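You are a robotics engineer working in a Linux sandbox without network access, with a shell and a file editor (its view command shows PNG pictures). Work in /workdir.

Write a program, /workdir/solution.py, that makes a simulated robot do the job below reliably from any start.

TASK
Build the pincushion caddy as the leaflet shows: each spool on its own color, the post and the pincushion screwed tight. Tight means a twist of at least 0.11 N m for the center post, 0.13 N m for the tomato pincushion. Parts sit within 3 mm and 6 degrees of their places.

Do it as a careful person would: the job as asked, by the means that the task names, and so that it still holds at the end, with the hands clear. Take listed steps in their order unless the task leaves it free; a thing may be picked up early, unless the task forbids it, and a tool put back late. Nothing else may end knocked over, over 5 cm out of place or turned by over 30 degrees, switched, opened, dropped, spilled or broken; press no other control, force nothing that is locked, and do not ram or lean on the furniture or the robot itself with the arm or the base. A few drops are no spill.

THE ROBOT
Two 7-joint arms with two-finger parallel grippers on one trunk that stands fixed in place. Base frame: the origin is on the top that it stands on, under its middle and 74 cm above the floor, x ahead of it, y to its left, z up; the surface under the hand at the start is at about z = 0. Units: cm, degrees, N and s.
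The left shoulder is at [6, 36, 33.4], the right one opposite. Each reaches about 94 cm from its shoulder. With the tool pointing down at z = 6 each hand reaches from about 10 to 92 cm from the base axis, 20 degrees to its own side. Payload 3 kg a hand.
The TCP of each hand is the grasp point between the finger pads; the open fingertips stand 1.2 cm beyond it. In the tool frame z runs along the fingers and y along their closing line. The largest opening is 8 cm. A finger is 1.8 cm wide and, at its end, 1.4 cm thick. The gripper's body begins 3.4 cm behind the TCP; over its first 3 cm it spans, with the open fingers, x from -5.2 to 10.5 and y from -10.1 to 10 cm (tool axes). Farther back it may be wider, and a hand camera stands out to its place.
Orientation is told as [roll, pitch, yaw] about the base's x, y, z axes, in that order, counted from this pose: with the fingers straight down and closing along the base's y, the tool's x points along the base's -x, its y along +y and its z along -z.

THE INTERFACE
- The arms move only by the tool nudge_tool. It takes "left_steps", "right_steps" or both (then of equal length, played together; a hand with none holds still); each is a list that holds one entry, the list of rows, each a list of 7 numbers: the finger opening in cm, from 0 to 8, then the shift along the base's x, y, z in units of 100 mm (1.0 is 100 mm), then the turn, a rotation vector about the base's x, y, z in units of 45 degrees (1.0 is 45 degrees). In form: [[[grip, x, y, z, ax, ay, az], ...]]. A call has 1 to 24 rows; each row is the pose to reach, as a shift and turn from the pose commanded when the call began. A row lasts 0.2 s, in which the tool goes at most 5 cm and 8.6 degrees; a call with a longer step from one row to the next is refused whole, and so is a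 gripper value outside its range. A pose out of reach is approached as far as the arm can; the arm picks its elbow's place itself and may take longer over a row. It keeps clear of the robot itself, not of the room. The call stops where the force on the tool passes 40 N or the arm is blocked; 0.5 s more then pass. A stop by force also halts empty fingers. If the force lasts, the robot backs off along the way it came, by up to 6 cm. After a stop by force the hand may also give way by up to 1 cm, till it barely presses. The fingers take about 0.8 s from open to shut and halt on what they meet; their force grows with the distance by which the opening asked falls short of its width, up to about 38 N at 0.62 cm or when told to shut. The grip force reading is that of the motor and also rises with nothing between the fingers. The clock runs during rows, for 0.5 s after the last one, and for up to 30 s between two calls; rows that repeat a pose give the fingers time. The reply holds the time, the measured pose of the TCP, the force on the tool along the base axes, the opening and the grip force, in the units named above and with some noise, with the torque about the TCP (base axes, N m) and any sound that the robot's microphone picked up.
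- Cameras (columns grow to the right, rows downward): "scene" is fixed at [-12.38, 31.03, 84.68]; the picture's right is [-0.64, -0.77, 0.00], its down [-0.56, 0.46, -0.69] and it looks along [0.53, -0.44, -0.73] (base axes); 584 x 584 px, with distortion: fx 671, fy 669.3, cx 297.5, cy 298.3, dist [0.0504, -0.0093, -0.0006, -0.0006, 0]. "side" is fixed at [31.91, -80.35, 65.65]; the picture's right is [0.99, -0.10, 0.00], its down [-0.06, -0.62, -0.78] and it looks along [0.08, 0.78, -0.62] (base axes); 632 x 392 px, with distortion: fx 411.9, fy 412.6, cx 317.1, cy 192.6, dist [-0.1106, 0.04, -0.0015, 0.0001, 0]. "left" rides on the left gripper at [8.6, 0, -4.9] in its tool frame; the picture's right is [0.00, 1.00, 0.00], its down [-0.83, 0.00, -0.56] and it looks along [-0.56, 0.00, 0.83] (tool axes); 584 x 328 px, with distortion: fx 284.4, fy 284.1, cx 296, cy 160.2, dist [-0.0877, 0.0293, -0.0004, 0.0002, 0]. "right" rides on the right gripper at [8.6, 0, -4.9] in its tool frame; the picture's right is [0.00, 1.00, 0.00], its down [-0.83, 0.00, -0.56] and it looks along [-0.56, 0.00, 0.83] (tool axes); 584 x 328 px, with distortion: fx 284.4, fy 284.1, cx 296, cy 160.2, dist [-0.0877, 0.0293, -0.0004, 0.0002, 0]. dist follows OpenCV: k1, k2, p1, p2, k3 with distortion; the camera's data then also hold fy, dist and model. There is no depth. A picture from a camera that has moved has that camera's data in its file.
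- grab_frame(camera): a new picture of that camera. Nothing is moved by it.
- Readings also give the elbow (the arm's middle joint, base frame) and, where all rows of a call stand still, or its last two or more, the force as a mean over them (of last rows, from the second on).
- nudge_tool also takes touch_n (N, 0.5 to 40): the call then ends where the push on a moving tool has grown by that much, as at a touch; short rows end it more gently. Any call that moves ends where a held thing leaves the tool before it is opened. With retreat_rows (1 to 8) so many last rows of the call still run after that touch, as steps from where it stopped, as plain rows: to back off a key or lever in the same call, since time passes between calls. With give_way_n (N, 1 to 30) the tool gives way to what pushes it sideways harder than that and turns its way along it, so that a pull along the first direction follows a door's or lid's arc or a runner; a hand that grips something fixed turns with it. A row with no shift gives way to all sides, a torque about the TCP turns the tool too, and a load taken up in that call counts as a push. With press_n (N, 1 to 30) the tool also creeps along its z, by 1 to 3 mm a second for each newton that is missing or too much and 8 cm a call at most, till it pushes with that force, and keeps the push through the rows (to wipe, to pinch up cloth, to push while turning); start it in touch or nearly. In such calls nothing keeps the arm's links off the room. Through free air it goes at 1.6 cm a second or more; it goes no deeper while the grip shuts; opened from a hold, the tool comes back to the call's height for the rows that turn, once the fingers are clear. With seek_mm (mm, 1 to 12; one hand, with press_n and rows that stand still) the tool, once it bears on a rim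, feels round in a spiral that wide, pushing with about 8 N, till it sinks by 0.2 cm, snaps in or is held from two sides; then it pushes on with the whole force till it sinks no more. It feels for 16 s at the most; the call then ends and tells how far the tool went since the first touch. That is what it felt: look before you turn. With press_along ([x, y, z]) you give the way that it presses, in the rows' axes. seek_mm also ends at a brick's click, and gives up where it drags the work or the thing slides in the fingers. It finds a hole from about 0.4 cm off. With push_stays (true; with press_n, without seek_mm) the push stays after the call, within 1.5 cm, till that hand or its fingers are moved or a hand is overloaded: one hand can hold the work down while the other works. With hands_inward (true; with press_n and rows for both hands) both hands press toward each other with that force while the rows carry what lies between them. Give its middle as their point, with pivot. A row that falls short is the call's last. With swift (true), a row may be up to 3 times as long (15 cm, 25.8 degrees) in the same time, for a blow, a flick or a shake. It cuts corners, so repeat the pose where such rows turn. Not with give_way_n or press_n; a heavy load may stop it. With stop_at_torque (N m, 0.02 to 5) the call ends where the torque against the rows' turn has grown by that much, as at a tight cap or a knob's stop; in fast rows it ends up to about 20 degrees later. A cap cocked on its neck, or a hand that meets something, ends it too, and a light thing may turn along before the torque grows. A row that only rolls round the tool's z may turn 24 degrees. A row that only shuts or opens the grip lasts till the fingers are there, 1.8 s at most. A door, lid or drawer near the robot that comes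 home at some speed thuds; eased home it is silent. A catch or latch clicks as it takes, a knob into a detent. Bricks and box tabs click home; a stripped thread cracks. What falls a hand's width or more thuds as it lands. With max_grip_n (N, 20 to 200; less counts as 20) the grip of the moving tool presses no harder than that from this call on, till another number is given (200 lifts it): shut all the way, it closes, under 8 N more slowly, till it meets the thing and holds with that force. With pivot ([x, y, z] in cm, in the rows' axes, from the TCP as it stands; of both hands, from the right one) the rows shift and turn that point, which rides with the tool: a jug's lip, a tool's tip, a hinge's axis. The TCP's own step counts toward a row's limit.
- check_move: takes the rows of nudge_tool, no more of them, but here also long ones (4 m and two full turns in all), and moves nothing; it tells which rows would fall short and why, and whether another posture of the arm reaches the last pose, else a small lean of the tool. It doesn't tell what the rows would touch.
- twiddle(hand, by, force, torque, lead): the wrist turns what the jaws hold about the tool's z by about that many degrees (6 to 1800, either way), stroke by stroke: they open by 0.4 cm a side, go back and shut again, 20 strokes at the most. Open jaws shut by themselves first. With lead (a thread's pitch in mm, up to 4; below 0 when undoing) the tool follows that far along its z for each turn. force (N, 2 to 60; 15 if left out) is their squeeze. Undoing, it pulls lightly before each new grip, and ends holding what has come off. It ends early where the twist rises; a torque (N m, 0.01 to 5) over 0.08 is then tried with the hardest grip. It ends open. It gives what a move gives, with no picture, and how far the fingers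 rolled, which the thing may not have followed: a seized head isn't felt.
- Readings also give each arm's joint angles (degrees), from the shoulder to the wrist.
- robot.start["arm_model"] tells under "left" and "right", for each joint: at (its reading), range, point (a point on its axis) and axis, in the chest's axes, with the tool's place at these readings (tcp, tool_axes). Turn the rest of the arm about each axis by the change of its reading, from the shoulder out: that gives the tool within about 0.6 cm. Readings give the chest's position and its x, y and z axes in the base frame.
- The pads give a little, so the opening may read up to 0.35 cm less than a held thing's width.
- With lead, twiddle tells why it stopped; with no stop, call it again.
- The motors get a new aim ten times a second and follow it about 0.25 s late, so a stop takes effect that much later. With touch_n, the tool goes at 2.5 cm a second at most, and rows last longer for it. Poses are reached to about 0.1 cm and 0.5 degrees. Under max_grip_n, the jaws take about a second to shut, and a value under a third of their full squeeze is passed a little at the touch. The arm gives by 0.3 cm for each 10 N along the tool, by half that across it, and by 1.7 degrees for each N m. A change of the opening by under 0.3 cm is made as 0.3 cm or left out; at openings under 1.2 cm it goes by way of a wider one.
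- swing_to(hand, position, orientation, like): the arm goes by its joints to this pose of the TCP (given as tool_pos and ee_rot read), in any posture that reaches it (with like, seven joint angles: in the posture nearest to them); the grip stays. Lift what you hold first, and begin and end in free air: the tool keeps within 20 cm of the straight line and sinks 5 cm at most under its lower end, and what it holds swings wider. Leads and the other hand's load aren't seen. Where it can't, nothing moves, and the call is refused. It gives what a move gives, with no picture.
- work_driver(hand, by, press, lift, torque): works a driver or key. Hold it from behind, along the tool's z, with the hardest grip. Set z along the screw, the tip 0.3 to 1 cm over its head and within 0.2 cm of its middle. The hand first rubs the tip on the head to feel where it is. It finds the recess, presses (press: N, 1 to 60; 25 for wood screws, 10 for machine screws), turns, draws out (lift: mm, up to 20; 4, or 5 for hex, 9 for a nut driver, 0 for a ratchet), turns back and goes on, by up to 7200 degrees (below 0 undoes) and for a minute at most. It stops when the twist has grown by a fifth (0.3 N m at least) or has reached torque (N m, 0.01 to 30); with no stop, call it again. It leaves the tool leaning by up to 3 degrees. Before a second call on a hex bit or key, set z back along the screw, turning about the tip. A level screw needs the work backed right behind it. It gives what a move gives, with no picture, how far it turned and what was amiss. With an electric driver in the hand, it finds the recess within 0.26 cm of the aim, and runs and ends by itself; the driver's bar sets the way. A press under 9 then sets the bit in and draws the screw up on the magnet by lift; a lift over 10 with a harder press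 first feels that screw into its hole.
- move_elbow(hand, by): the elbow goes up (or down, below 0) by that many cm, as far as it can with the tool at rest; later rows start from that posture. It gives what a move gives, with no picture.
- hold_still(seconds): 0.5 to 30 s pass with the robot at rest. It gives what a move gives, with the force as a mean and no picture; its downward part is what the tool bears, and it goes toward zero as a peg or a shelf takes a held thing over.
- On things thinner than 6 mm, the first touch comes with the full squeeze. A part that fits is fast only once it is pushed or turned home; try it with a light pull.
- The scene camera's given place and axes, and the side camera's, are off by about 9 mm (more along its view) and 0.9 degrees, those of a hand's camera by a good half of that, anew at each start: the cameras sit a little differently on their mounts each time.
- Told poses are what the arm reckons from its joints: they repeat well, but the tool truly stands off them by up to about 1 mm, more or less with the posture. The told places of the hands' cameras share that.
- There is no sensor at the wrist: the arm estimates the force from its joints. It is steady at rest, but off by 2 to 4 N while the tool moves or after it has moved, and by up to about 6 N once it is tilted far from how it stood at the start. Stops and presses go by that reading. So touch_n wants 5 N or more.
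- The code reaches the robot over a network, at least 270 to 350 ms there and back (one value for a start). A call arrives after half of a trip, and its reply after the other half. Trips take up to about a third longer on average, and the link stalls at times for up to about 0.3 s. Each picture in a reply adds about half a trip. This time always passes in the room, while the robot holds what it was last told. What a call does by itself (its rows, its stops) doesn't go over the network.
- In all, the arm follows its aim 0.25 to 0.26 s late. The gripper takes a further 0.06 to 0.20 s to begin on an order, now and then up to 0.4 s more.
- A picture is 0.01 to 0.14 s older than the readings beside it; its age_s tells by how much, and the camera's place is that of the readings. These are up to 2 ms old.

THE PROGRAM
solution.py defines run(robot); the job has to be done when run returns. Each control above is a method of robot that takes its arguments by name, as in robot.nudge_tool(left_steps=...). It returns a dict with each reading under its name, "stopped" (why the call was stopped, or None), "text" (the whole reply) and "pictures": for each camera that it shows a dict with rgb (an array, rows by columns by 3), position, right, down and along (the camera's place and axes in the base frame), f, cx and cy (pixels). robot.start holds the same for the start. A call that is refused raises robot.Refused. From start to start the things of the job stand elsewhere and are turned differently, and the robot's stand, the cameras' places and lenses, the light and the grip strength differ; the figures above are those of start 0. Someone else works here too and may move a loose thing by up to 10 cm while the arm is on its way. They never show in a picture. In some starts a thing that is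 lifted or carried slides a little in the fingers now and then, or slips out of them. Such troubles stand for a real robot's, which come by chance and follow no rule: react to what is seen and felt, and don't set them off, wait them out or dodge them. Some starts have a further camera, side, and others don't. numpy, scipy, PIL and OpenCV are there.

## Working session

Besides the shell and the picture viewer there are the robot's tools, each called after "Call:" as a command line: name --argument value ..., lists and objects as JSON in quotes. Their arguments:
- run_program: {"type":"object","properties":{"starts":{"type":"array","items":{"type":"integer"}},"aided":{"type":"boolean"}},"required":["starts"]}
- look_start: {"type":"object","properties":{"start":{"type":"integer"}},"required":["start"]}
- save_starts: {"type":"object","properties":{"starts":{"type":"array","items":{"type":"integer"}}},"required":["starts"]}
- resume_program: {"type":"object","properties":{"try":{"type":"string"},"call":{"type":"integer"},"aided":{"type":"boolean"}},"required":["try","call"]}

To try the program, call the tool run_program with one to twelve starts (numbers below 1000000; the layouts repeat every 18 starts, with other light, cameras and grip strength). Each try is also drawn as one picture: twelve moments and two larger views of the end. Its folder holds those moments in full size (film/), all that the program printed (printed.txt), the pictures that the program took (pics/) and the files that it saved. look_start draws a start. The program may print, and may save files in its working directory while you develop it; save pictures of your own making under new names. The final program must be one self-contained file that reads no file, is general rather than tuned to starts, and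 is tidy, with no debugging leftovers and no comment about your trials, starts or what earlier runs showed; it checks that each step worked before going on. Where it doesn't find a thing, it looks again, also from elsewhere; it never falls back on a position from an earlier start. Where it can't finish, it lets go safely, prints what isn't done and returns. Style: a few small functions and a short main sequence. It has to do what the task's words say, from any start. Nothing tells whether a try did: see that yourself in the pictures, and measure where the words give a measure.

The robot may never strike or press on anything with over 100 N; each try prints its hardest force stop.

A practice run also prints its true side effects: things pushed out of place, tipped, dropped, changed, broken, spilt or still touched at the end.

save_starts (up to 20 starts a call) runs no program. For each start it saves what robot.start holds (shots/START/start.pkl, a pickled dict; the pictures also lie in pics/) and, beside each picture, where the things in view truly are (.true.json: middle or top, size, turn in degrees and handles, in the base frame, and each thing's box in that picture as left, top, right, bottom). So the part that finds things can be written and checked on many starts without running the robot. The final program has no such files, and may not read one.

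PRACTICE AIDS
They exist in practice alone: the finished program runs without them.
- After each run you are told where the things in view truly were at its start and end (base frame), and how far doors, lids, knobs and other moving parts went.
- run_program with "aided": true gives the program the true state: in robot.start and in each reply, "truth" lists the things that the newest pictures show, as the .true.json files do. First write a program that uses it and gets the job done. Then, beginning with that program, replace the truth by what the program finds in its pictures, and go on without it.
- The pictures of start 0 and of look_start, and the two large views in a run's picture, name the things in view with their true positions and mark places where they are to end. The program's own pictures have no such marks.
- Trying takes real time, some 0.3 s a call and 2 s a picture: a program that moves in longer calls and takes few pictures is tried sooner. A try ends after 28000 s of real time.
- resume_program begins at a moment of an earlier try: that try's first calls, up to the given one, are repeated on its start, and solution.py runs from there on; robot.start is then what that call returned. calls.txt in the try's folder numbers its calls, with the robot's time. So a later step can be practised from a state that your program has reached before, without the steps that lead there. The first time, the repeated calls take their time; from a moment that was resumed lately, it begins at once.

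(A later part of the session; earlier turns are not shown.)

```bash
cd /workdir && ls && ls dev && cat build.sh && wc -l dev/[1-9]0_*.py && cat dev/10_geometry.py dev/20_arm.py
```

```text
__pycache__
build.sh
dev
pics
runs
shots
solution.py
start0
view
10_geometry.py
20_arm.py
30_shapes.py
40_vision.py
50_bench.py
60_work.py
90_debug.py
cal.pkl
cal13.pkl
camlib.py
collect.py
cols.pkl
crop.py
exp2.py
exp3.py
exp4.py
exp5.py
exp6.py
exp_common.py
explib.py
explore1.py
model8.py
mont.py
p.sh
t_board.py
t_cal1.py
t_col1.py
t_col2.py
t_col3.py
t_ev.py
t_find1.py
t_fing.py
t_fit.py
t_geo.py
t_geo2.py
t_geo3.py
t_geo4.py
t_geo5.py
t_geo6.py
t_geolib.py
t_leaf.py
t_lib.py
t_off.py
t_reach.py
t_show.py
t_spheres.py
t_tom.py
t_truth.py
t_x.py
#!/bin/sh
cd /workdir; cat dev/[1-6]0_*.py ${1:+dev/90_debug.py} > solution.py; python3 -m py_compile solution.py; wc -l solution.py
   73 dev/10_geometry.py
  213 dev/20_arm.py
  210 dev/30_shapes.py
  214 dev/40_vision.py
  197 dev/50_bench.py
  303 dev/60_work.py
   90 dev/90_debug.py
 1300 total
import contextlib
import copy
import itertools

import cv2
import numpy as np
from numpy.linalg import inv, norm
from scipy.ndimage import gaussian_filter
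from scipy.optimize import linear_sum_assignment
from scipy.sparse.csgraph import dijkstra
from scipy.spatial.distance import cdist
from scipy.spatial.transform import Rotation

RANDOM = np.random.default_rng(0)


class Setback(Exception):
    """A step did not work out; it may be tried again after a fresh look."""


class NoWay(Setback):
    """A move can't be made from here; nothing was touched."""


# ---------------------------------------------------------------- frames (4 x 4, cm and degrees)

def frame(place=(0, 0, 0), yaw=0.0, pitch=0.0, roll=0.0):
    T = np.eye(4)
    T[:3, :3] = Rotation.from_euler("xyz", [roll, pitch, yaw], degrees=True).as_matrix()
    T[:3, 3] = place
    return T


def along_z(length):
    return frame((0, 0, length))


def screw_step(v):
    """The frames of shifts v[..., :3] and rotation vectors v[..., 3:6] (radians)."""
    T = np.tile(np.eye(4), v.shape[:-1] + (1, 1))
    T[..., :3, 3], T[..., :3, :3] = v[..., :3], Rotation.from_rotvec(v[..., 3:6]).as_matrix()
    return T


def apply(T, points):
    return np.asarray(points, float) @ np.swapaxes(T[..., :3, :3], -1, -2) + T[..., None, :3, 3]


def tilt_of(T):
    return np.degrees(np.arccos(np.clip(T[2, 2], -1, 1)))


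def raised(T, height):
    return along_z(height) @ T


def aligned(T, axis):
    """The frame, turned about its origin so that its z runs along the axis."""
    turned = T.copy()
    turned[:3, :3] = Rotation.align_vectors([axis], [T[:3, 2]])[0].as_matrix() @ T[:3, :3]
    return turned


def distance(points, T, half):
    """Signed distance to a box (three half sizes) or a cylinder (radius, half height) about T."""
    local = (points - T[:3, 3]) @ T[:3, :3]
    if len(half) == 2:
        local = np.stack([np.hypot(local[..., 0], local[..., 1]), local[..., 2]], -1)
    over = np.abs(local) - half
    return norm(np.maximum(over, 0), axis=-1) + np.minimum(over.max(-1), 0)


UP, DOWN = np.array([0, 0, 1.0]), frame(pitch=180)


# ---------------------------------------------------------------- the arms

# Spheres (x, y, z, radius) that fill the hand, in the tool frame.
HAND = np.array(
    [(0, y, -6.2, 2.6) for y in np.linspace(-7.6, 7.6, 7)]
    + [(x, y, -4.7, 1.2) for x in (-0.8, 0.8) for y in (-9, 9)]
    + [(0, y, -9, 3.2) for y in (-6, -2, 2, 6)]
    + [(-4.4, y, z, 1.2) for y in (-1, 1) for z in (-5.4, -7.8)]
    + [(9.35, 0, -6.7, 2.2), (5, 0, -8.4, 1.3), (0, -6, -13.5, 3.5), (0, 6, -13.5, 3.5)]
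    + [(0, 0, z, 5.0) for z in (-14, -19, -24)])
# One finger, with y counted from its pad.
FINGER = np.array([(x, 0.75, z, 0.6) for x in (-0.35, 0.35) for z in (0.55, -0.5)] + [(0, 1.7, -2.5, 1.0)])
# The mast between the arms, its foot, and the feet of the arms.
STAND = [(frame((0, 0, 4)), (5.5, 4)), (frame((-1.5, 0, 9)), (10, 3.5, 1.5)),
         (frame((-6, 0, 50), pitch=-9), (3, 42))] + [
    solid for y in (-36, 36) for solid in ((frame((6, y, 4)), (8, 4)), (frame((6, y, 20)), (7, 20)),
                                           (frame((-2, y, 4)), (8, 10, 4)))]
READY = np.radians([0, -30, 0, 130, 0, 80, 0])
PARKED = np.radians([-60, -35, 0, 140, 0, 75, -45])
JOINT_MARGIN = np.radians([10, 10, 10, 4, 10, 10, 10])
WRIST_CURL = np.radians(140)


def hand_spheres(tool, opening, load=None):
    """Spheres of the hand at the tool frames, with a held thing (a sphere in the tool frame)."""
    finger = FINGER + (0, opening / 2, 0, 0)
    local = np.vstack([HAND, finger, finger * (1, -1, 1, 1)] + ([] if load is None else [load]))
    middles = apply(tool, local[:, :3])
    return np.concatenate([middles, np.broadcast_to(local[:, 3:], middles.shape[:-1] + (1,))], -1)


def clearance(spheres, solids):
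    """The least gap between each set of spheres and the solids or the table."""
    middles = spheres[..., :3]
    gap = middles[..., 2]
    for T, half in solids:
        gap = np.minimum(gap, distance(middles, T, half))
    return (gap - spheres[..., 3]).min(-1)


class Arm:
    """One arm: its readings, its kinematics and its moves."""

    def __init__(self, robot, side, readings):
        self.robot, self.side, self.readings = robot, side, readings
        self.other, self.load, self.grip = None, None, 8.0
        picture = robot.start["pictures"][side]
        camera = frame(picture["position"])
        camera[:3, :3] = np.transpose([picture["right"], picture["down"], picture["along"]])
        self.mount, self.white = inv(self.tool) @ camera, None
        model = robot.start["arm_model"][side]
        chest = frame(robot.start["chest position"])
        chest[:3, :3] = np.transpose(robot.start["chest axes"])
        self.zero = np.radians(model["at"])
        self.low = np.radians(model["range"])[:, 0] + JOINT_MARGIN
        self.high = np.radians(model["range"])[:, 1] - JOINT_MARGIN
        self.high[5] = min(self.high[5], WRIST_CURL)
        self.points = apply(chest, model["point"])
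        self.axes = model["axis"] @ chest[:3, :3].T
        self.axes /= norm(self.axes, axis=1, keepdims=True)
        self.twists = np.zeros((7, 4, 4))
        self.twists[:, :3, :3] = np.cross(np.eye(3), self.axes[:, None])
        self.twists[:, :3, 3] = np.cross(self.points, self.axes)
        self.zero_tool = frame(model["tcp"])
        self.zero_tool[:3, :3] = np.transpose(model["tool_axes"])
        self.zero_tool = chest @ self.zero_tool

    def read(self, name):
        return np.array(self.readings[f"{self.side}_{name}"])

    @property
    def tool(self):
        return frame(self.read("tool_pos"), *self.read("ee_rot")[::-1]) @ DOWN

    @property
    def joints(self):
        return np.radians(self.read("joint angles"))

    def chain(self, q):
        """Tool frames, joint points and joint axes for rows of joint angles."""
        angle = (q - self.zero)[:, :, None, None]
        T = np.eye(4) + np.sin(angle) * self.twists + (1 - np.cos(angle)) * (self.twists @ self.twists)
        for j in range(1, 7):
            T[:, j] = T[:, j - 1] @ T[:, j]
        points = apply(T, self.points[:, None])[:, :, 0]
        return T[:, 6] @ self.zero_tool, points, (T[..., :3, :3] @ self.axes[..., None])[..., 0]

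    def solve(self, tools, q, rounds):
        """Joint angles near q for the tool frames, and which of them get there."""
        for _ in range(rounds):
            at, points, axes = self.chain(q)
            turn = Rotation.from_matrix(tools[:, :3, :3] @ at[:, :3, :3].swapaxes(1, 2)).as_rotvec()
            miss = np.hstack([(tools[:, :3, 3] - at[:, :3, 3]) / 30, turn])
            J = np.concatenate([np.cross(axes, at[:, None, :3, 3] - points) / 30, axes], 2)
            J[(q <= self.low) | (q >= self.high)] *= 0.3
            step = (J @ np.linalg.solve(J.swapaxes(1, 2) @ J + 1e-3 * np.eye(6), miss[..., None]))[..., 0]
            q = np.clip(q + step / np.maximum(1, 2 * np.abs(step).max(1, keepdims=True)), self.low, self.high)
        return q, norm(miss, axis=1) < 3e-3

    def links(self, q):
        """Tool frames and the spheres that fill the arm; the first four are at the shoulder."""
        tool, P, A = self.chain(q)
        shoulder, bend, elbow, wrist = P[:, 1], P[:, 2], P[:, 3], P[:, 4]
        forearm = A[:, 4] * np.sign(((wrist - elbow) * A[:, 4]).sum(1, keepdims=True))
        bar = A[:, 5] * (-1 if self.side == "left" else 1)
        spheres = [(shoulder + k * A[:, 1], 7.5) for k in (-6, 6)]
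        spheres += [(shoulder + k * (bend - shoulder), 7.5) for k in (0.25, 0.5, 0.75)]
        spheres += [(elbow + k * A[:, 3], 7.5) for k in (-5.5, 5.5)]
        spheres += [(wrist - k * forearm, 7) for k in (22, 30)]
        spheres += [(wrist - k * forearm + 7.5 * bar, 5) for k in (7, 14)]
        spheres += [(wrist + k * bar, 6) for k in (-0.5, 7)]
        return tool, np.stack([np.column_stack([c, np.full(len(q), r)]) for c, r in spheres], 1)

    def room(self, q, solids, opening, load, other_q):
        """The gap between the arm, in each posture, and the solids, the stand and the other arm."""
        tool, links = self.links(q)
        own = np.concatenate([links[:, 4:], hand_spheres(tool, opening, load)], 1)
        tool, links = self.other.links(other_q[None])
        other = np.vstack([links[0], hand_spheres(tool[0], self.other.grip)])
        between = cdist(own[..., :3].reshape(-1, 3), other[:, :3]) - other[:, 3]
        between = (between.min(1).reshape(len(q), -1) - own[..., 3]).min(1)
        return np.minimum(clearance(own, solids + STAND), between - 2)

    def postures(self, paths, solids, opening, seeds=8):
        """For each path of tool frames, the best posture at its beginning and that posture's cost."""
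        paths = np.repeat(paths, seeds, 0)
        to = paths[:, -1, :3, 3] - 20 * paths[:, -1, :3, 2] - self.points[0]
        q = READY + RANDOM.normal(size=(len(paths), 7)) * np.radians([0, 10, 35, 10, 35, 20, 70])
        q[:, 0] = np.arctan2(to[:, 1], to[:, 0]) * self.axes[0, 2] - q[:, 2]
        q[::seeds] = self.joints
        cost = np.zeros(len(paths))
        for k in range(paths.shape[1]):
            live = np.flatnonzero(np.isfinite(cost))
            if not len(live):
                break
            q[live], reached = self.solve(paths[live, -1 - k], q[live], 8 if k else 25)
            spare = np.minimum(q[live] - self.low, self.high - q[live])
            gap = self.room(q[live], solids, opening, None, PARKED)
            strain = np.exp(-spare / 0.15).sum(1) + np.exp(-np.maximum(gap, 0))
            strain += 0.1 * (q[live][:, [0, 2, 4]] ** 2).sum(1)
            cost[live] = np.where(reached & (gap > 0), np.maximum(cost[live], strain), np.inf)
        cost += 0.1 * norm(q - self.joints, axis=1)
        best = cost.reshape(-1, seeds).argmin(1) + np.arange(0, len(cost), seeds)
        return q[best], cost[best]

    def route(self, goal, solids):
        """Postures that lead to the goal by straight joint moves through free air."""
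        def room(q):
            return self.room(q, solids, self.read("gripper_width"), self.load, self.other.joints)

        ends = np.array([self.joints, goal])
        need = np.minimum(room(ends) - 0.3, 2.5)
        mixed = RANDOM.dirichlet([0.6, 0.6, 0.5], 150) @ np.vstack([ends, READY])
        mixed = np.clip(mixed + RANDOM.normal(size=mixed.shape) * 0.25, self.low, self.high)
        nodes = np.vstack([ends, mixed[room(mixed) > 4]])
        length = cdist(nodes, nodes) + 0.3
        for _ in range(300):
            before = dijkstra(length, indices=1, return_predecessors=True)[1]
            if before[0] < 0:
                break
            way = [0]
            while way[-1] != 1:
                way.append(before[way[-1]])
            for a, b in zip(way, way[1:]):
                q = np.linspace(nodes[a], nodes[b], int(length[a, b] * 25))
                least = np.minimum(need + 5 * cdist(q, ends), 2.5).min(1)
                if (room(q) < least).any():
                    length[a, b] = length[b, a] = np.inf
                    break
            else:
                return nodes[way]
        raise NoWay(f"no free way for the {self.side} arm")

    def call(self, control, **arguments):
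        try:
            reply = getattr(self.robot, control)(**arguments)
        except self.robot.Refused as refusal:
            raise NoWay(f"{control} was refused: {refusal}")
        self.readings.update(reply)
        return reply

    def swing(self, goal, solids):
        """Goes to a posture in short joint moves."""
        way = self.route(goal, solids)
        for a, b in zip(way, way[1:]):
            for q in np.linspace(a, b, int(np.abs(b - a).max() / 1.0) + 2)[1:]:
                tool = self.chain(q[None])[0][0]
                angles = Rotation.from_matrix((tool @ DOWN)[:3, :3]).as_euler("xyz", degrees=True)
                reply = self.call("swing_to", hand=self.side, position=tool[:3, 3].tolist(),
                                  orientation=angles.tolist(), like=np.degrees(q).tolist())
                if reply["stopped"]:
                    raise Setback(f"the {self.side} arm was stopped: {reply['stopped']}")

    def nudge(self, rows, **options):
        """Plays rows of a shift (cm) and a rotation vector (degrees) with the present grip."""
        steps = [[self.grip, *(np.divide(row, [10] * 3 + [45] * 3).tolist())] for row in rows]
        return self.call("nudge_tool", **{f"{self.side}_steps": [steps]}, **options)

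    def go(self, goal, step=2.0, **options):
        """Moves the tool in a straight line; gives the distance that is left."""
        here = self.tool
        turn = Rotation.from_matrix(goal[:3, :3] @ here[:3, :3].T).as_rotvec(degrees=True)
        move = np.r_[goal[:3, 3] - here[:3, 3], turn]
        count = min(24, int(max(norm(move[:3]) / step, norm(turn) / 6)) + 1)
        self.nudge(np.linspace(0 * move, move, count + 1)[1:], **options)
        return norm(goal[:3, 3] - self.tool[:3, 3])

    def fingers(self, opening, **options):
        self.grip = float(opening)
        self.nudge(np.zeros((2, 6)), **options)
        return float(self.read("gripper_width"))
```

```bash
cd /workdir && cat dev/30_shapes.py dev/40_vision.py
```

```text
# ---------------------------------------------------------------- the things

THREADS = ("purple", "yellow", "pink", "blue")
# A paint is a streak in log(red / green) and log(blue / green), counted from the cream of the base:
# its middle, its half length and its width; then its log(brightness).
PAINTS = {
    "purple": ((0.35, 0.78), (0.06, 0.14), 0.05, -0.7), "yellow": ((0.12, -0.95), (0, 0.2), 0.035, -0.55),
    "pink": ((0.39, 0.28), (0.05, 0.05), 0.04, -0.35), "blue": ((-0.42, 0.73), (0.13, -0.1), 0.05, -0.85),
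    "red": ((1.3, -0.05), (0.35, 0.12), 0.08, -1.1), "leaf": ((-0.6, -0.43), (0.15, 0), 0.05, -0.65),
    "teal": ((-0.43, 0.09), (0.05, 0), 0.04, -0.4), "mat": ((-0.55, -0.1), (0.06, 0.01), 0.04, -0.7),
    "wood": ((0.21, -0.24), (0.035, -0.05), 0.025, -0.35), "brown": ((0.23, -0.09), (0.05, -0.06), 0.025, -1.1),
    "brass": ((0.19, -0.7), (0.04, -0.2), 0.04, -0.6), "dark": ((0.34, -0.4), (0.05, -0.07), 0.06, -1.2),
    "cream": ((0, 0), (0.015, -0.02), 0.018, 0), "paper": ((-0.02, 0.07), (0.015, -0.02), 0.02, 0),
    "felt": ((-0.08, 0.155), (0.015, -0.02), 0.02, -0.4), "table": ((0.07, -0.04), (0.02, -0.03), 0.02, -0.3)}
PAINT = {name: i for i, name in enumerate([*PAINTS, "disc"])}


class Shape:
    """Skin rows hold a point, its normal, an area and a paint. Crease rows hold a point, its step
    along the crease and two normals: it shows as an edge where only the first faces the eye.
    Solids are what hides other things and what the hand avoids."""

    def __init__(self, skin=(), creases=(), solids=()):
        self.skin, self.creases = np.reshape(skin, (-1, 8)), np.reshape(creases, (-1, 12))
        self.solids = list(solids)

    def __add__(self, other):
        return Shape(np.vstack([self.skin, other.skin]), np.vstack([self.creases, other.creases]),
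                     self.solids + other.solids)

    def moved(self, T):
        skin, creases = self.skin.copy(), self.creases.reshape(-1, 4, 3) @ T[:3, :3].T
        skin[:, :3], skin[:, 3:6] = apply(T, skin[:, :3]), skin[:, 3:6] @ T[:3, :3].T
        creases[:, 0] += T[:3, 3]
        return Shape(skin, creases, [(T @ at, half) for at, half in self.solids])


def cylinder(radius, bottom, top):
    return along_z((bottom + top) / 2), (radius, (top - bottom) / 2)


def lathe(profile, solids=()):
    """A turned shape; the profile (radius, z, paint up to the next point) runs up the outside."""
    def around(*vectors, count):
        turns = Rotation.from_euler("z", np.arange(count)[:, None] * 2 * np.pi / count)
        return np.hstack([turns.apply(v) for v in vectors])

    corners = np.array([(r, 0, z) for r, z, _ in profile])
    sides = np.diff(corners, axis=0)
    normals = np.cross((0, 1, 0), sides) / norm(sides, axis=1, keepdims=True)
    facets = Rotation.from_euler("z", [[-5], [5]], degrees=True)
    skin, creases = [], [np.zeros((0, 12))]
    for k, (side, normal) in enumerate(zip(sides, normals)):
        rings = int(norm(side) / 0.3) + 1
        for point in corners[k] + np.outer(np.arange(rings) + 0.5, side) / rings:
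            rest = (point[0] * norm(side) / rings * np.pi / 18, PAINT[profile[k][2]])
            skin.append(np.hstack([around(point, normal, count=36), np.tile(rest, (36, 1))]))
            if side[2]:
                creases += [around(point, side / rings, *pair, count=36) for pair in itertools.permutations(facets.apply(normal))]
        if k:
            pairs, count = list(itertools.permutations(normals[k - 1:k + 1])), int(12 + 20 * corners[k, 0])
            if profile[k][2] != profile[k - 1][2]:
                pairs.append((normals[k - 1] + normal, -normals[k - 1] - normal))
            creases += [around(corners[k], (0, 2 * np.pi * corners[k, 0] / count, 0), *pair, count=count) for pair in pairs]
    return Shape(np.vstack(skin), np.vstack(creases), solids)


def slab(outline, thickness, paint, solids=()):
    """A flat thing with its top at z = 0; the outline runs counterclockwise."""
    points = np.column_stack([outline, np.zeros(len(outline))])
    along = (np.roll(points, -1, 0) - np.roll(points, 1, 0)) / 2
    up = np.tile(UP, (len(points), 1))
    out = np.cross(along, up)
    creases = [np.hstack([rim, along, *pair]) for rim, face in ((points, up), (points - thickness * up, -up))
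               for pair in itertools.permutations((face, out))]
    step = np.ptp(outline, axis=0).max() / 40
    grid = itertools.product(*[np.arange(low + step / 2, high, step) for low, high in zip(outline.min(0), outline.max(0))])
    skin = [(x, y, 0, 0, 0, 1, step ** 2, PAINT[paint]) for x, y in grid
            if cv2.pointPolygonTest(np.float32(outline), (x, y), False) > 0]
    return Shape(skin, creases, solids)


def rectangle(x, y):
    corners = np.array([(x, y), (-x, y), (-x, -y), (x, -y), (x, y)])
    return np.vstack([np.linspace(a, b, 30, endpoint=False) for a, b in zip(corners, corners[1:])])


def hole(radius, paint):
    return lathe([(radius + 0.01, 0, paint), (radius, 0, paint), (radius, -0.1, None)])


PINS = [frame(yaw=yaw) @ frame((4, 0, 0)) for yaw in (45, 135, 225, 315)]


def base_shape():
    """The base on its mat; its frame lies in the middle of its top."""
    edge = [(5.65 + 0.55 * np.cos(a), 0.55 * (np.sin(a) - 1), "cream") for a in np.linspace(0, np.pi / 2, 4)]
    shape = lathe([(0, -1.4, "cream"), (6.2, -1.4, "cream"), *edge, (0.38, 0, "brass"), (0.38, 1, "brass"),
                   (0.28, 1.1, "brass"), (0, 1.1, None)], [cylinder(6.1, -1.4, -0.05), cylinder(0.38, 0, 1.05)])
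    shape += lathe([(8.2, -1.4, "mat"), (6.4, -1.4, None)], [cylinder(15, -1.7, -1.4)])
    disc = lathe([(1.74, 0, "cream"), (1.73, 0, "disc"), (0.19, 0, None)])
    pin = lathe([(0.19, 0.2, "brass"), (0.19, 5.3, None)], [cylinder(0.2, 0, 5.6)])
    for T in PINS:
        shape.skin = shape.skin[norm(shape.skin[:, :3] - T[:3, 3], axis=1) > 1.73]
        shape += (disc + pin).moved(T)
    return shape


def spool_shape(thread):
    end = [(0.25, 2.03), (0.37, 2.15), (1.42, 2.15), (1.5, 2.07), (1.5, 1.87)]
    return lathe([(0, -2.03, "dark"), *[(r, -z, "wood") for r, z in end], (1.43, -1.72, thread), (1.43, 1.72, "wood"),
                  *[(r, z, "wood") for r, z in end[:0:-1]], (0.25, 2.03, "dark"), (0, 2.03, None)],
                 [cylinder(1.44, -2.06, 2.06)])


def post_shape():
    return lathe([(0, -3.2, "dark"), (0.45, -3.2, "brown"), (1, -3.2, "brown"), (1.09, -3.11, "brown"),
                  (1.09, 1.36, "brown"), (1, 1.45, "brown"), (0.39, 1.45, "brass"), (0.39, 3.1, "brass"),
                  (0.29, 3.2, "brass"), (0, 3.2, None)], [cylinder(1.09, -3.2, 1.45), cylinder(0.39, 1.45, 3.2)])


def tomato_shape():
    """A lobed ball on a wooden collar; eight cords run down its grooves from a star."""
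    def at(latitude):
        return 2.8 * np.cos(latitude), 0.22 + 1.95 * np.sin(latitude)

    shape = lathe([(0, -2.1, "wood"), (1.25, -2.1, "wood"), *[(*at(a), "red") for a in np.linspace(-1.1, np.pi / 2, 19)]],
                  [cylinder(2.55, -0.3, 0.7), cylinder(1.8, -1, 1.5), cylinder(1.15, -2.05, 1.85)])
    shape.skin[shape.skin[:, 2] > 2.01, 7] = PAINT["leaf"]
    latitudes = np.r_[np.linspace(1.265, 1.14, 5), np.linspace(1.1, -1.1, 22)]
    (r, z), half = at(latitudes), np.interp(latitudes, (1.11, 1.265), (0.075, 0.32))
    for side, yaw in itertools.product((-1, 1), range(0, 360, 45)):
        points = np.column_stack([np.sqrt(r ** 2 - half ** 2), side * half, z])
        normals = (points - (0, 0, 0.22)) / np.square((2.8, 2.8, 1.95))
        shape += Shape(creases=np.hstack([points, np.gradient(points, axis=0), normals, -normals])).moved(frame(yaw=yaw))
    lobes = np.abs(np.sin(4 * np.arctan2(shape.creases[:, 1], shape.creases[:, 0])))
    shape.creases[:, :2] *= np.where(shape.creases[:, 2] > -1.6, 0.945 + 0.055 * lobes, 1)[:, None]
    return shape


def plate_shape():
    t = np.linspace(-2.1, 2.1, 40)
    petal = np.column_stack([2.817 + 2.558 * np.cos(t), 1.575 * np.sin(t) * (1 + 0.129 * np.cos(t) * (1 - np.cos(t))), 0 * t])
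    outline = np.vstack([apply(T @ frame((-4, 0, 0)), petal) for T in PINS])[:, :2]
    shape = slab(outline, 0.5, "teal") + hole(0.48, "teal")
    for T in PINS:
        shape += (hole(0.3, "teal") + Shape(solids=[(frame((-1, 0, -0.25)), (2.3, 1.35, 0.25))])).moved(T)
    return shape.moved(along_z(0.25))


def board_shape():
    """The felt of a board, with room left for the pegs and the rails."""
    pegs = [(frame((-6, y, 0.6)), (0.45, 0.6)) for y in (-3.5, 5.5)]
    rails = [(frame((x, 0.5, 0.6)), (0.3, 3.2, 0.6)) for x in (3, 7)]
    return slab(rectangle(12.15, 9.15), 0, "felt", [(along_z(-0.5), (12.5, 9.5, 0.5))] + pegs + rails)


def leaflet_shape():
    """The leaning sheet, known by its lower half and the table round its foot, with the room behind it."""
    sheet = slab(rectangle(16.2, 21), 0, "paper", [(along_z(-15), (16.5, 23, 15))]).moved(frame(pitch=-55))
    sheet.skin = sheet.skin[sheet.skin[:, 2] < 0]
    table = slab(rectangle(6, 27), 0, "table").moved(frame((-7, 0, -13.3))).skin
    table = table[(table[:, 0] < -9.5) | (np.abs(table[:, 1]) > 21.5)]
    return sheet + Shape(table, solids=[(frame((30, 0, 0)), (20, 200, 200))])


BASE, BOARD, LEAFLET, DISC = base_shape(), board_shape(), leaflet_shape(), hole(1.9, "disc")


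def grip(width, height, lean=0, short=0, roll=0):
    """How wide a part is for the fingers, and the tool's frame in the part's frame."""
    return width, frame((0, 0, height), pitch=lean) @ along_z(short) @ frame(yaw=roll) @ DOWN


def round_grips(width, length, standing, leaning):
    """From above, then slanted to stand the thing up, then across and along it as it lies."""
    return [grip(width, standing), *[grip(width, leaning, lean, 0.65) for lean in (-45, -55, 60)],
            grip(width, 0, -90, 0.5), grip(length, 0, -90, 0.5, 90)]


class Part:
    """A loose part; its frame lies in its middle, with z along its axis.

    Over its seat on the base it meets its pin or stud at the height entry, and sinks freely to
    the height rest; from there it is screwed down until it takes the twist."""

    def __init__(self, name, shape, paint, grips, seat, entry, rest=0.0, twist=0.0, step=5, doubt=25):
        self.name, self.shape, self.paint, self.grips = name, shape, paint, grips
        self.seat, self.entry, self.rest, self.twist, self.doubt = along_z(seat), entry, rest, twist, doubt
        self.symmetries = np.array([frame(yaw=yaw, roll=roll) for roll in ((0,) if twist else (0, 180))
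                                    for yaw in range(0, 360, step)])
        self.freedom = np.array([1, 1, 1, 1, 1, 1 if step > 5 else 1e-3])
        self.T, self.done = None, False

    def like(self, T, other):
        """Of the frames that look the same as T, the one turned most like the other."""
        same = T @ self.symmetries
        return same[(same[:, :3, :3] * other[:3, :3]).sum((1, 2)).argmax()]


def caddy_parts():
    """The parts in the order of the leaflet."""
    tomato_grips = [grip(5.3, 0.3), *[grip(5.3, 0, lean, 0.3) for lean in (-25, 25, -50, 55, -120)]]
    return [Part("center post", post_shape(), "brown", round_grips(2.1, 6.4, 1.3, 0.3), 3.2, 1.1, 0.5, 0.15),
            *[Part(f"{thread} spool", spool_shape(thread), thread, round_grips(2.96, 4.3, 1.45, 1.1), 2.15, 5.6)
              for thread in THREADS],
            Part("petal plate", plate_shape(), "teal", [grip(6, 0.45), grip(6, 1.1)], 4.9, 1.75, step=90, doubt=4),
            Part("pincushion", tomato_shape(), "red", tomato_grips, 7.25, 1.25, 0.75, 0.2, step=45, doubt=8)]


# ---------------------------------------------------------------- pictures

# The outline of a finger as (x, y from its pad, z) in the tool frame.
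FINGER_HULL = np.array([(x * side, y, z) for side in (-1, 1) for x, y, z in (
    (0.85, 0, 1.05), (0.85, 1.35, 1.05), (0.9, 0, -3.4), (0.9, 2.6, -3.4))])


GK, GW, GS, GL = 4, 1, 2.5, 0.25


class View:
    """A picture of a hand's camera, with the tool's frame and the camera's mount on it."""

    def __init__(self, picture, tool, mount, opening):
        self.tool, self.mount, self.opening = tool, mount, opening
        self.focal = np.array([picture["f"], picture.get("fy", picture["f"])])
        self.middle = np.array([picture["cx"], picture["cy"]])
        self.dist = np.array(picture.get("dist", np.zeros(5)), float)
        self.rgb = picture["rgb"]
        self.tones = cv2.cvtColor(self.rgb.astype(np.float32) / 255, cv2.COLOR_RGB2Lab) * np.float32([0.7, 1, 1])
        self.usable = np.zeros(self.rgb.shape[:2], np.float32)
        self.usable[2:-2, 2:-2] = 1
        self.inside = self.usable.copy()
        for side in (-1, 1):
            self.cover(self.usable, apply(tool, (FINGER_HULL + (0, opening / 2, 0)) * (1, side, 1)), 3)
        slope = (cv2.Scharr(self.tones, -1, 1, 0) + 1j * cv2.Scharr(self.tones, -1, 0, 1)) / 32
        grain = -(slope ** 2).sum(2) / ((np.abs(slope) ** 2).sum(2) + GK ** 2)
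        self.grain = grain + GW * gaussian_filter(grain, GS)
        levels = np.log(cv2.GaussianBlur(self.rgb.astype(np.float32), (0, 0), 0.7) + 12)
        self.colours = levels @ np.float32([[1, 0, 1 / 3], [-1, -1, 1 / 3], [0, 1, 1 / 3]])

    def judge(self, white):
        """Works out for each paint and pixel how much speaks for it, from -1 to 1."""
        likely = []
        for middle, streak, width, brightness in PAINTS.values():
            spread = np.outer((*streak, 0), (*streak, 0)) + np.diag([width, width, 0.3]) ** 2
            off = (self.colours - np.float32(white + (*middle, brightness))) @ np.float32(np.linalg.cholesky(inv(spread)))
            likely.append((1 + (off * off).sum(2) / 8) ** -5.5 / np.float32(np.sqrt(np.linalg.det(spread))))
        share = np.array(likely + [sum(likely[:len(THREADS)])]) / (sum(likely) + 3)
        share[PAINT["wood"]] += share[PAINT["dark"]]
        evidence = np.clip(4 * share - 1, -1, 1)
        for large in (PAINT["paper"], PAINT["felt"]):
            evidence[large] = share[large] - share[PAINT["table"]]
        self.evidence = evidence

    @property
    def camera(self):
        return self.tool @ self.mount

    def project(self, points, shift=np.eye(4)):
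        camera = self.camera @ shift
        local = (points - camera[:3, 3]) @ camera[:3, :3]
        xy = np.clip(local[..., :2] / np.maximum(local[..., 2:], 1e-3), -2, 2)
        k1, k2, p1, p2, k3 = self.dist
        r2 = (xy ** 2).sum(-1, keepdims=True)
        xy = xy * (1 + r2 * (k1 + r2 * (k2 + r2 * k3)) + 2 * xy @ [[p2], [p1]]) + r2 * (p2, p1)
        return xy * self.focal + self.middle

    def cover(self, mask, points, margin):
        """Clears the mask over the hull of the points."""
        hull = cv2.convexHull(np.int32(self.project(points).round()))
        cv2.fillConvexPoly(mask, hull, 0)
        cv2.polylines(mask, [hull], True, 0, 2 * margin)

    def ground(self, pixels, heights):
        """The points at these heights that show at the pixels."""
        xy = cv2.undistortPoints(((pixels - self.middle) / self.focal)[:, None], np.eye(3), self.dist)[:, 0]
        rays = np.column_stack([xy, np.ones(len(xy))]) @ self.camera[:3, :3].T
        return self.camera[:3, 3] + rays * ((heights - self.camera[2, 3]) / np.minimum(rays[:, 2], -0.01))[:, None]

    def sample(self, image, pixels):
        grid = np.float32(pixels).reshape(len(pixels), -1, 2)
        return cv2.remap(image, grid, None, cv2.INTER_LINEAR).reshape(pixels.shape[:-1] + image.shape[2:])

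    def hidden(self, points, solids):
        """Which points lie behind a solid."""
        ray = self.camera[:3, 3] - points
        steps = np.geomspace(0.3, 14, 28)[:, None, None] * ray / norm(ray, axis=1, keepdims=True)
        hidden = np.zeros(len(points), bool)
        for T, half in solids:
            hidden |= distance(points + steps, T, half).min(0) < -0.04
        return hidden

    def outline(self, shape, poses):
        """For each point that shows as an edge: its pose's number, the point, its pixel and its step in pixels."""
        eyes, (points, _, first, second) = (inv(poses) @ self.camera)[:, :3, 3], shape.creases.reshape(-1, 4, 3).swapaxes(0, 1)
        which, rows = np.nonzero((eyes @ first.T > (points * first).sum(1)) & (eyes @ second.T < (points * second).sum(1)))
        ends = apply(poses[which], points[rows, None] + [[0], [1]] * shape.creases[rows, None, 3:6])
        pixels = self.project(ends)
        return which, points[rows], pixels[:, 0], pixels[:, 1] - pixels[:, 0]

    def index(self, pixels):
        x, y = np.moveaxis(np.clip(pixels + 0.5, 0, np.subtract(self.usable.shape[::-1], 1)).astype(int), -1, 0)
        return y, x

    def edges(self, shape, T, reach, others=()):
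        """Edge points of the shape, the pixels of the nearby edges, their normals and weights."""
        _, points, pixels, along = self.outline(shape, T[None])
        solids = [(T @ at, half) for at, half in shape.solids] + list(others)
        keep = (self.usable[self.index(pixels)] > 0) & ~self.hidden(apply(T, points), solids) & (norm(along, axis=1) > 0.2)
        points, pixels, normals = points[keep], pixels[keep], along[keep] @ [[0, 1], [-1, 0]]
        normals /= norm(normals, axis=1, keepdims=True)
        if not len(points):
            return points, pixels, normals, np.zeros(0)
        steps = np.arange(-reach - 1, reach + 1.1, 0.5)
        lines = pixels[:, None] + steps[:, None] * normals[:, None]
        beside = normals[:, None] @ [[0, 1], [-1, 0]]
        tones = sum(self.sample(self.tones, lines + k * beside) for k in (-1, 0, 1)) / 3
        slope = norm(tones[:, 2:] - tones[:, :-2], axis=2)
        before, at, after = slope[:, :-2], slope[:, 1:-1], slope[:, 2:]
        peaks = at * (at >= before) * (at > after) * np.exp(-0.7 * (steps[2:-2] / reach) ** 2)
        best = np.arange(len(points)), peaks.argmax(1)
        offset = steps[2:-2][best[1]] + 0.25 * (after - before)[best] / ((2 * at - before - after)[best] + 1e-6)
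        weights = np.clip(peaks[best] / 5 - 0.2, 0, 1)
        return points, pixels + np.where(weights > 0, offset, 0)[:, None] * normals, normals, weights


def adjust(misses, weights, v, looseness, scale):
    """Robust Gauss-Newton steps on misses(v); each v is also held to zero within its looseness."""
    for _ in range(4):
        miss = misses(v)
        J = np.transpose([(misses(v + step) - miss) / 1e-4 for step in 1e-4 * np.eye(len(v))])
        trust = weights / (1 + (miss / scale) ** 2) ** 2
        prior = 1 / np.square(looseness)
        v = v - np.linalg.solve((J.T * trust) @ J + np.diag(prior), (J.T * trust) @ miss + prior * v)
    return v


def refine(shape, T, views, looseness, others=(), mount_looseness=(), reaches=(4, 3, 2, 1.5)):
    """Lays the shape's edges on those of the pictures; with mount_looseness the camera's mount is
    fitted too. Gives the frame and the share of the edges that were met."""
    looseness, mount = np.r_[looseness, mount_looseness], views[0].mount
    v = np.zeros(len(looseness))
    for reach in reaches:
        found = [view.edges(shape, T @ screw_step(v), reach, others) for view in views]
        weights = np.concatenate([f[3] for f in found])

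        def misses(v):
            shift = inv(views[0].mount) @ mount @ screw_step(v[6:]) if len(v) > 6 else np.eye(4)
            return np.concatenate([((view.project(apply(T @ screw_step(v), points), shift) - pixels) * normals).sum(1)
                                   for view, (points, pixels, normals, _) in zip(views, found)])

        v = adjust(misses, weights, v, looseness, reach / 2)
        for view in views if len(v) > 6 else ():
            view.mount = mount @ screw_step(v[6:])
    return T @ screw_step(v), (weights * (np.abs(misses(v)) < 0.8)).sum() / max(len(weights), 30)


def unexplained(view, paint, alike, hiding):
    """The view's evidence, without the paint where things (shape and frame) are alike,
    and without all else where things may hide what is sought."""
    masks = view.usable.copy(), view.usable.copy()
    for mask, things in zip(masks, (alike, hiding)):
        for shape, T in things:
            view.cover(mask, apply(T, shape.creases[:, :3]), 1)
    evidence, own = view.evidence * masks[1], view.evidence[PAINT[paint]]
    evidence[PAINT[paint]] = own * np.where(own > 0, *masks)
    return evidence


def support(shape, poses, views, evidence):
    """For each pose: the pixels that speak for its colours less those against, and all that it covers."""
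    area = np.cumsum(shape.skin[:, 6])
    skin = shape.skin[np.searchsorted(area, (np.arange(200) + RANDOM.random(200)) / 200 * area[-1])]
    points, normals = apply(poses, skin[:, :3]), skin[:, 3:6] @ poses[:, :3, :3].swapaxes(1, 2)
    score, covered = np.zeros((2, len(poses)))
    for view, votes in zip(views, evidence):
        ray = view.camera[:3, 3] - points
        size = np.maximum((ray * normals).sum(2), 0) / norm(ray, axis=2) ** 3 * area[-1] / 200 * view.focal.prod()
        y, x = view.index(view.project(points))
        score += (size * votes[skin[:, 7].astype(int), y, x]).sum(1)
        covered += (size * view.usable[y, x]).sum(1)
    return score, covered


def edge_support(shape, poses, view):
    """For each pose, how well the picture's grain runs along its outline, as pixels of a narrow band."""
    which, _, pixels, along = view.outline(shape, poses)
    along, at = along @ (1, -1j), view.index(pixels)
    met = (view.grain[at] * along ** 2).real / (np.abs(along) + 1e-6) * view.usable[at]
    return np.bincount(which, met, len(poses)) * GL * view.focal[0] / norm((poses - view.camera)[:, :3, 3], axis=1)


def search(shape, poses, views, evidence, spread):
    """Breeds the poses that the colours, and later the edges too, support best; gives the winner."""
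    for k in range(10):
        score = support(shape, poses, views, evidence)[0]
        if k > 1:
            score += sum(edge_support(shape, poses, view) for view in views)
        best = poses[score.argsort()[::-1][:30 - 3 * k]]
        steps = screw_step(RANDOM.normal(size=(150, 6)) * spread * 0.75 ** k)
        poses = np.vstack([best, np.resize(best, (150, 4, 4)) @ steps])
    return best[0]


def colour_share(shape, T, views, evidence):
    score, covered = support(shape, T[None], views, evidence)
    return score[0] / max(covered[0], 60)


def guesses(part, views, evidence, seat):
    """The seat, and random poses at the pixels that show the part's paint."""
    places = [seat[None, :3, 3]]
    for view, votes in zip(views, evidence):
        pixels = np.argwhere(cv2.blur(votes[PAINT[part.paint]], (5, 5)) > 0.3)[:, ::-1]
        if len(pixels):
            places.append(view.ground(RANDOM.choice(pixels, 600), RANDOM.uniform(0.5, 5, 600)))
    places = np.vstack(places)
    places = RANDOM.choice(places[norm(places[:, :2] - seat[:2, 3], axis=1) < 60], 1500)
    angles = np.column_stack([RANDOM.uniform(-180, 180, 1500), RANDOM.choice([0, 0, 0, 45, 90, 90, 90, 135], 1500)])
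    poses = screw_step(np.column_stack([places, Rotation.from_euler("ZY", angles, degrees=True).as_rotvec()]))
    return np.vstack([poses, [seat] * 10])
```

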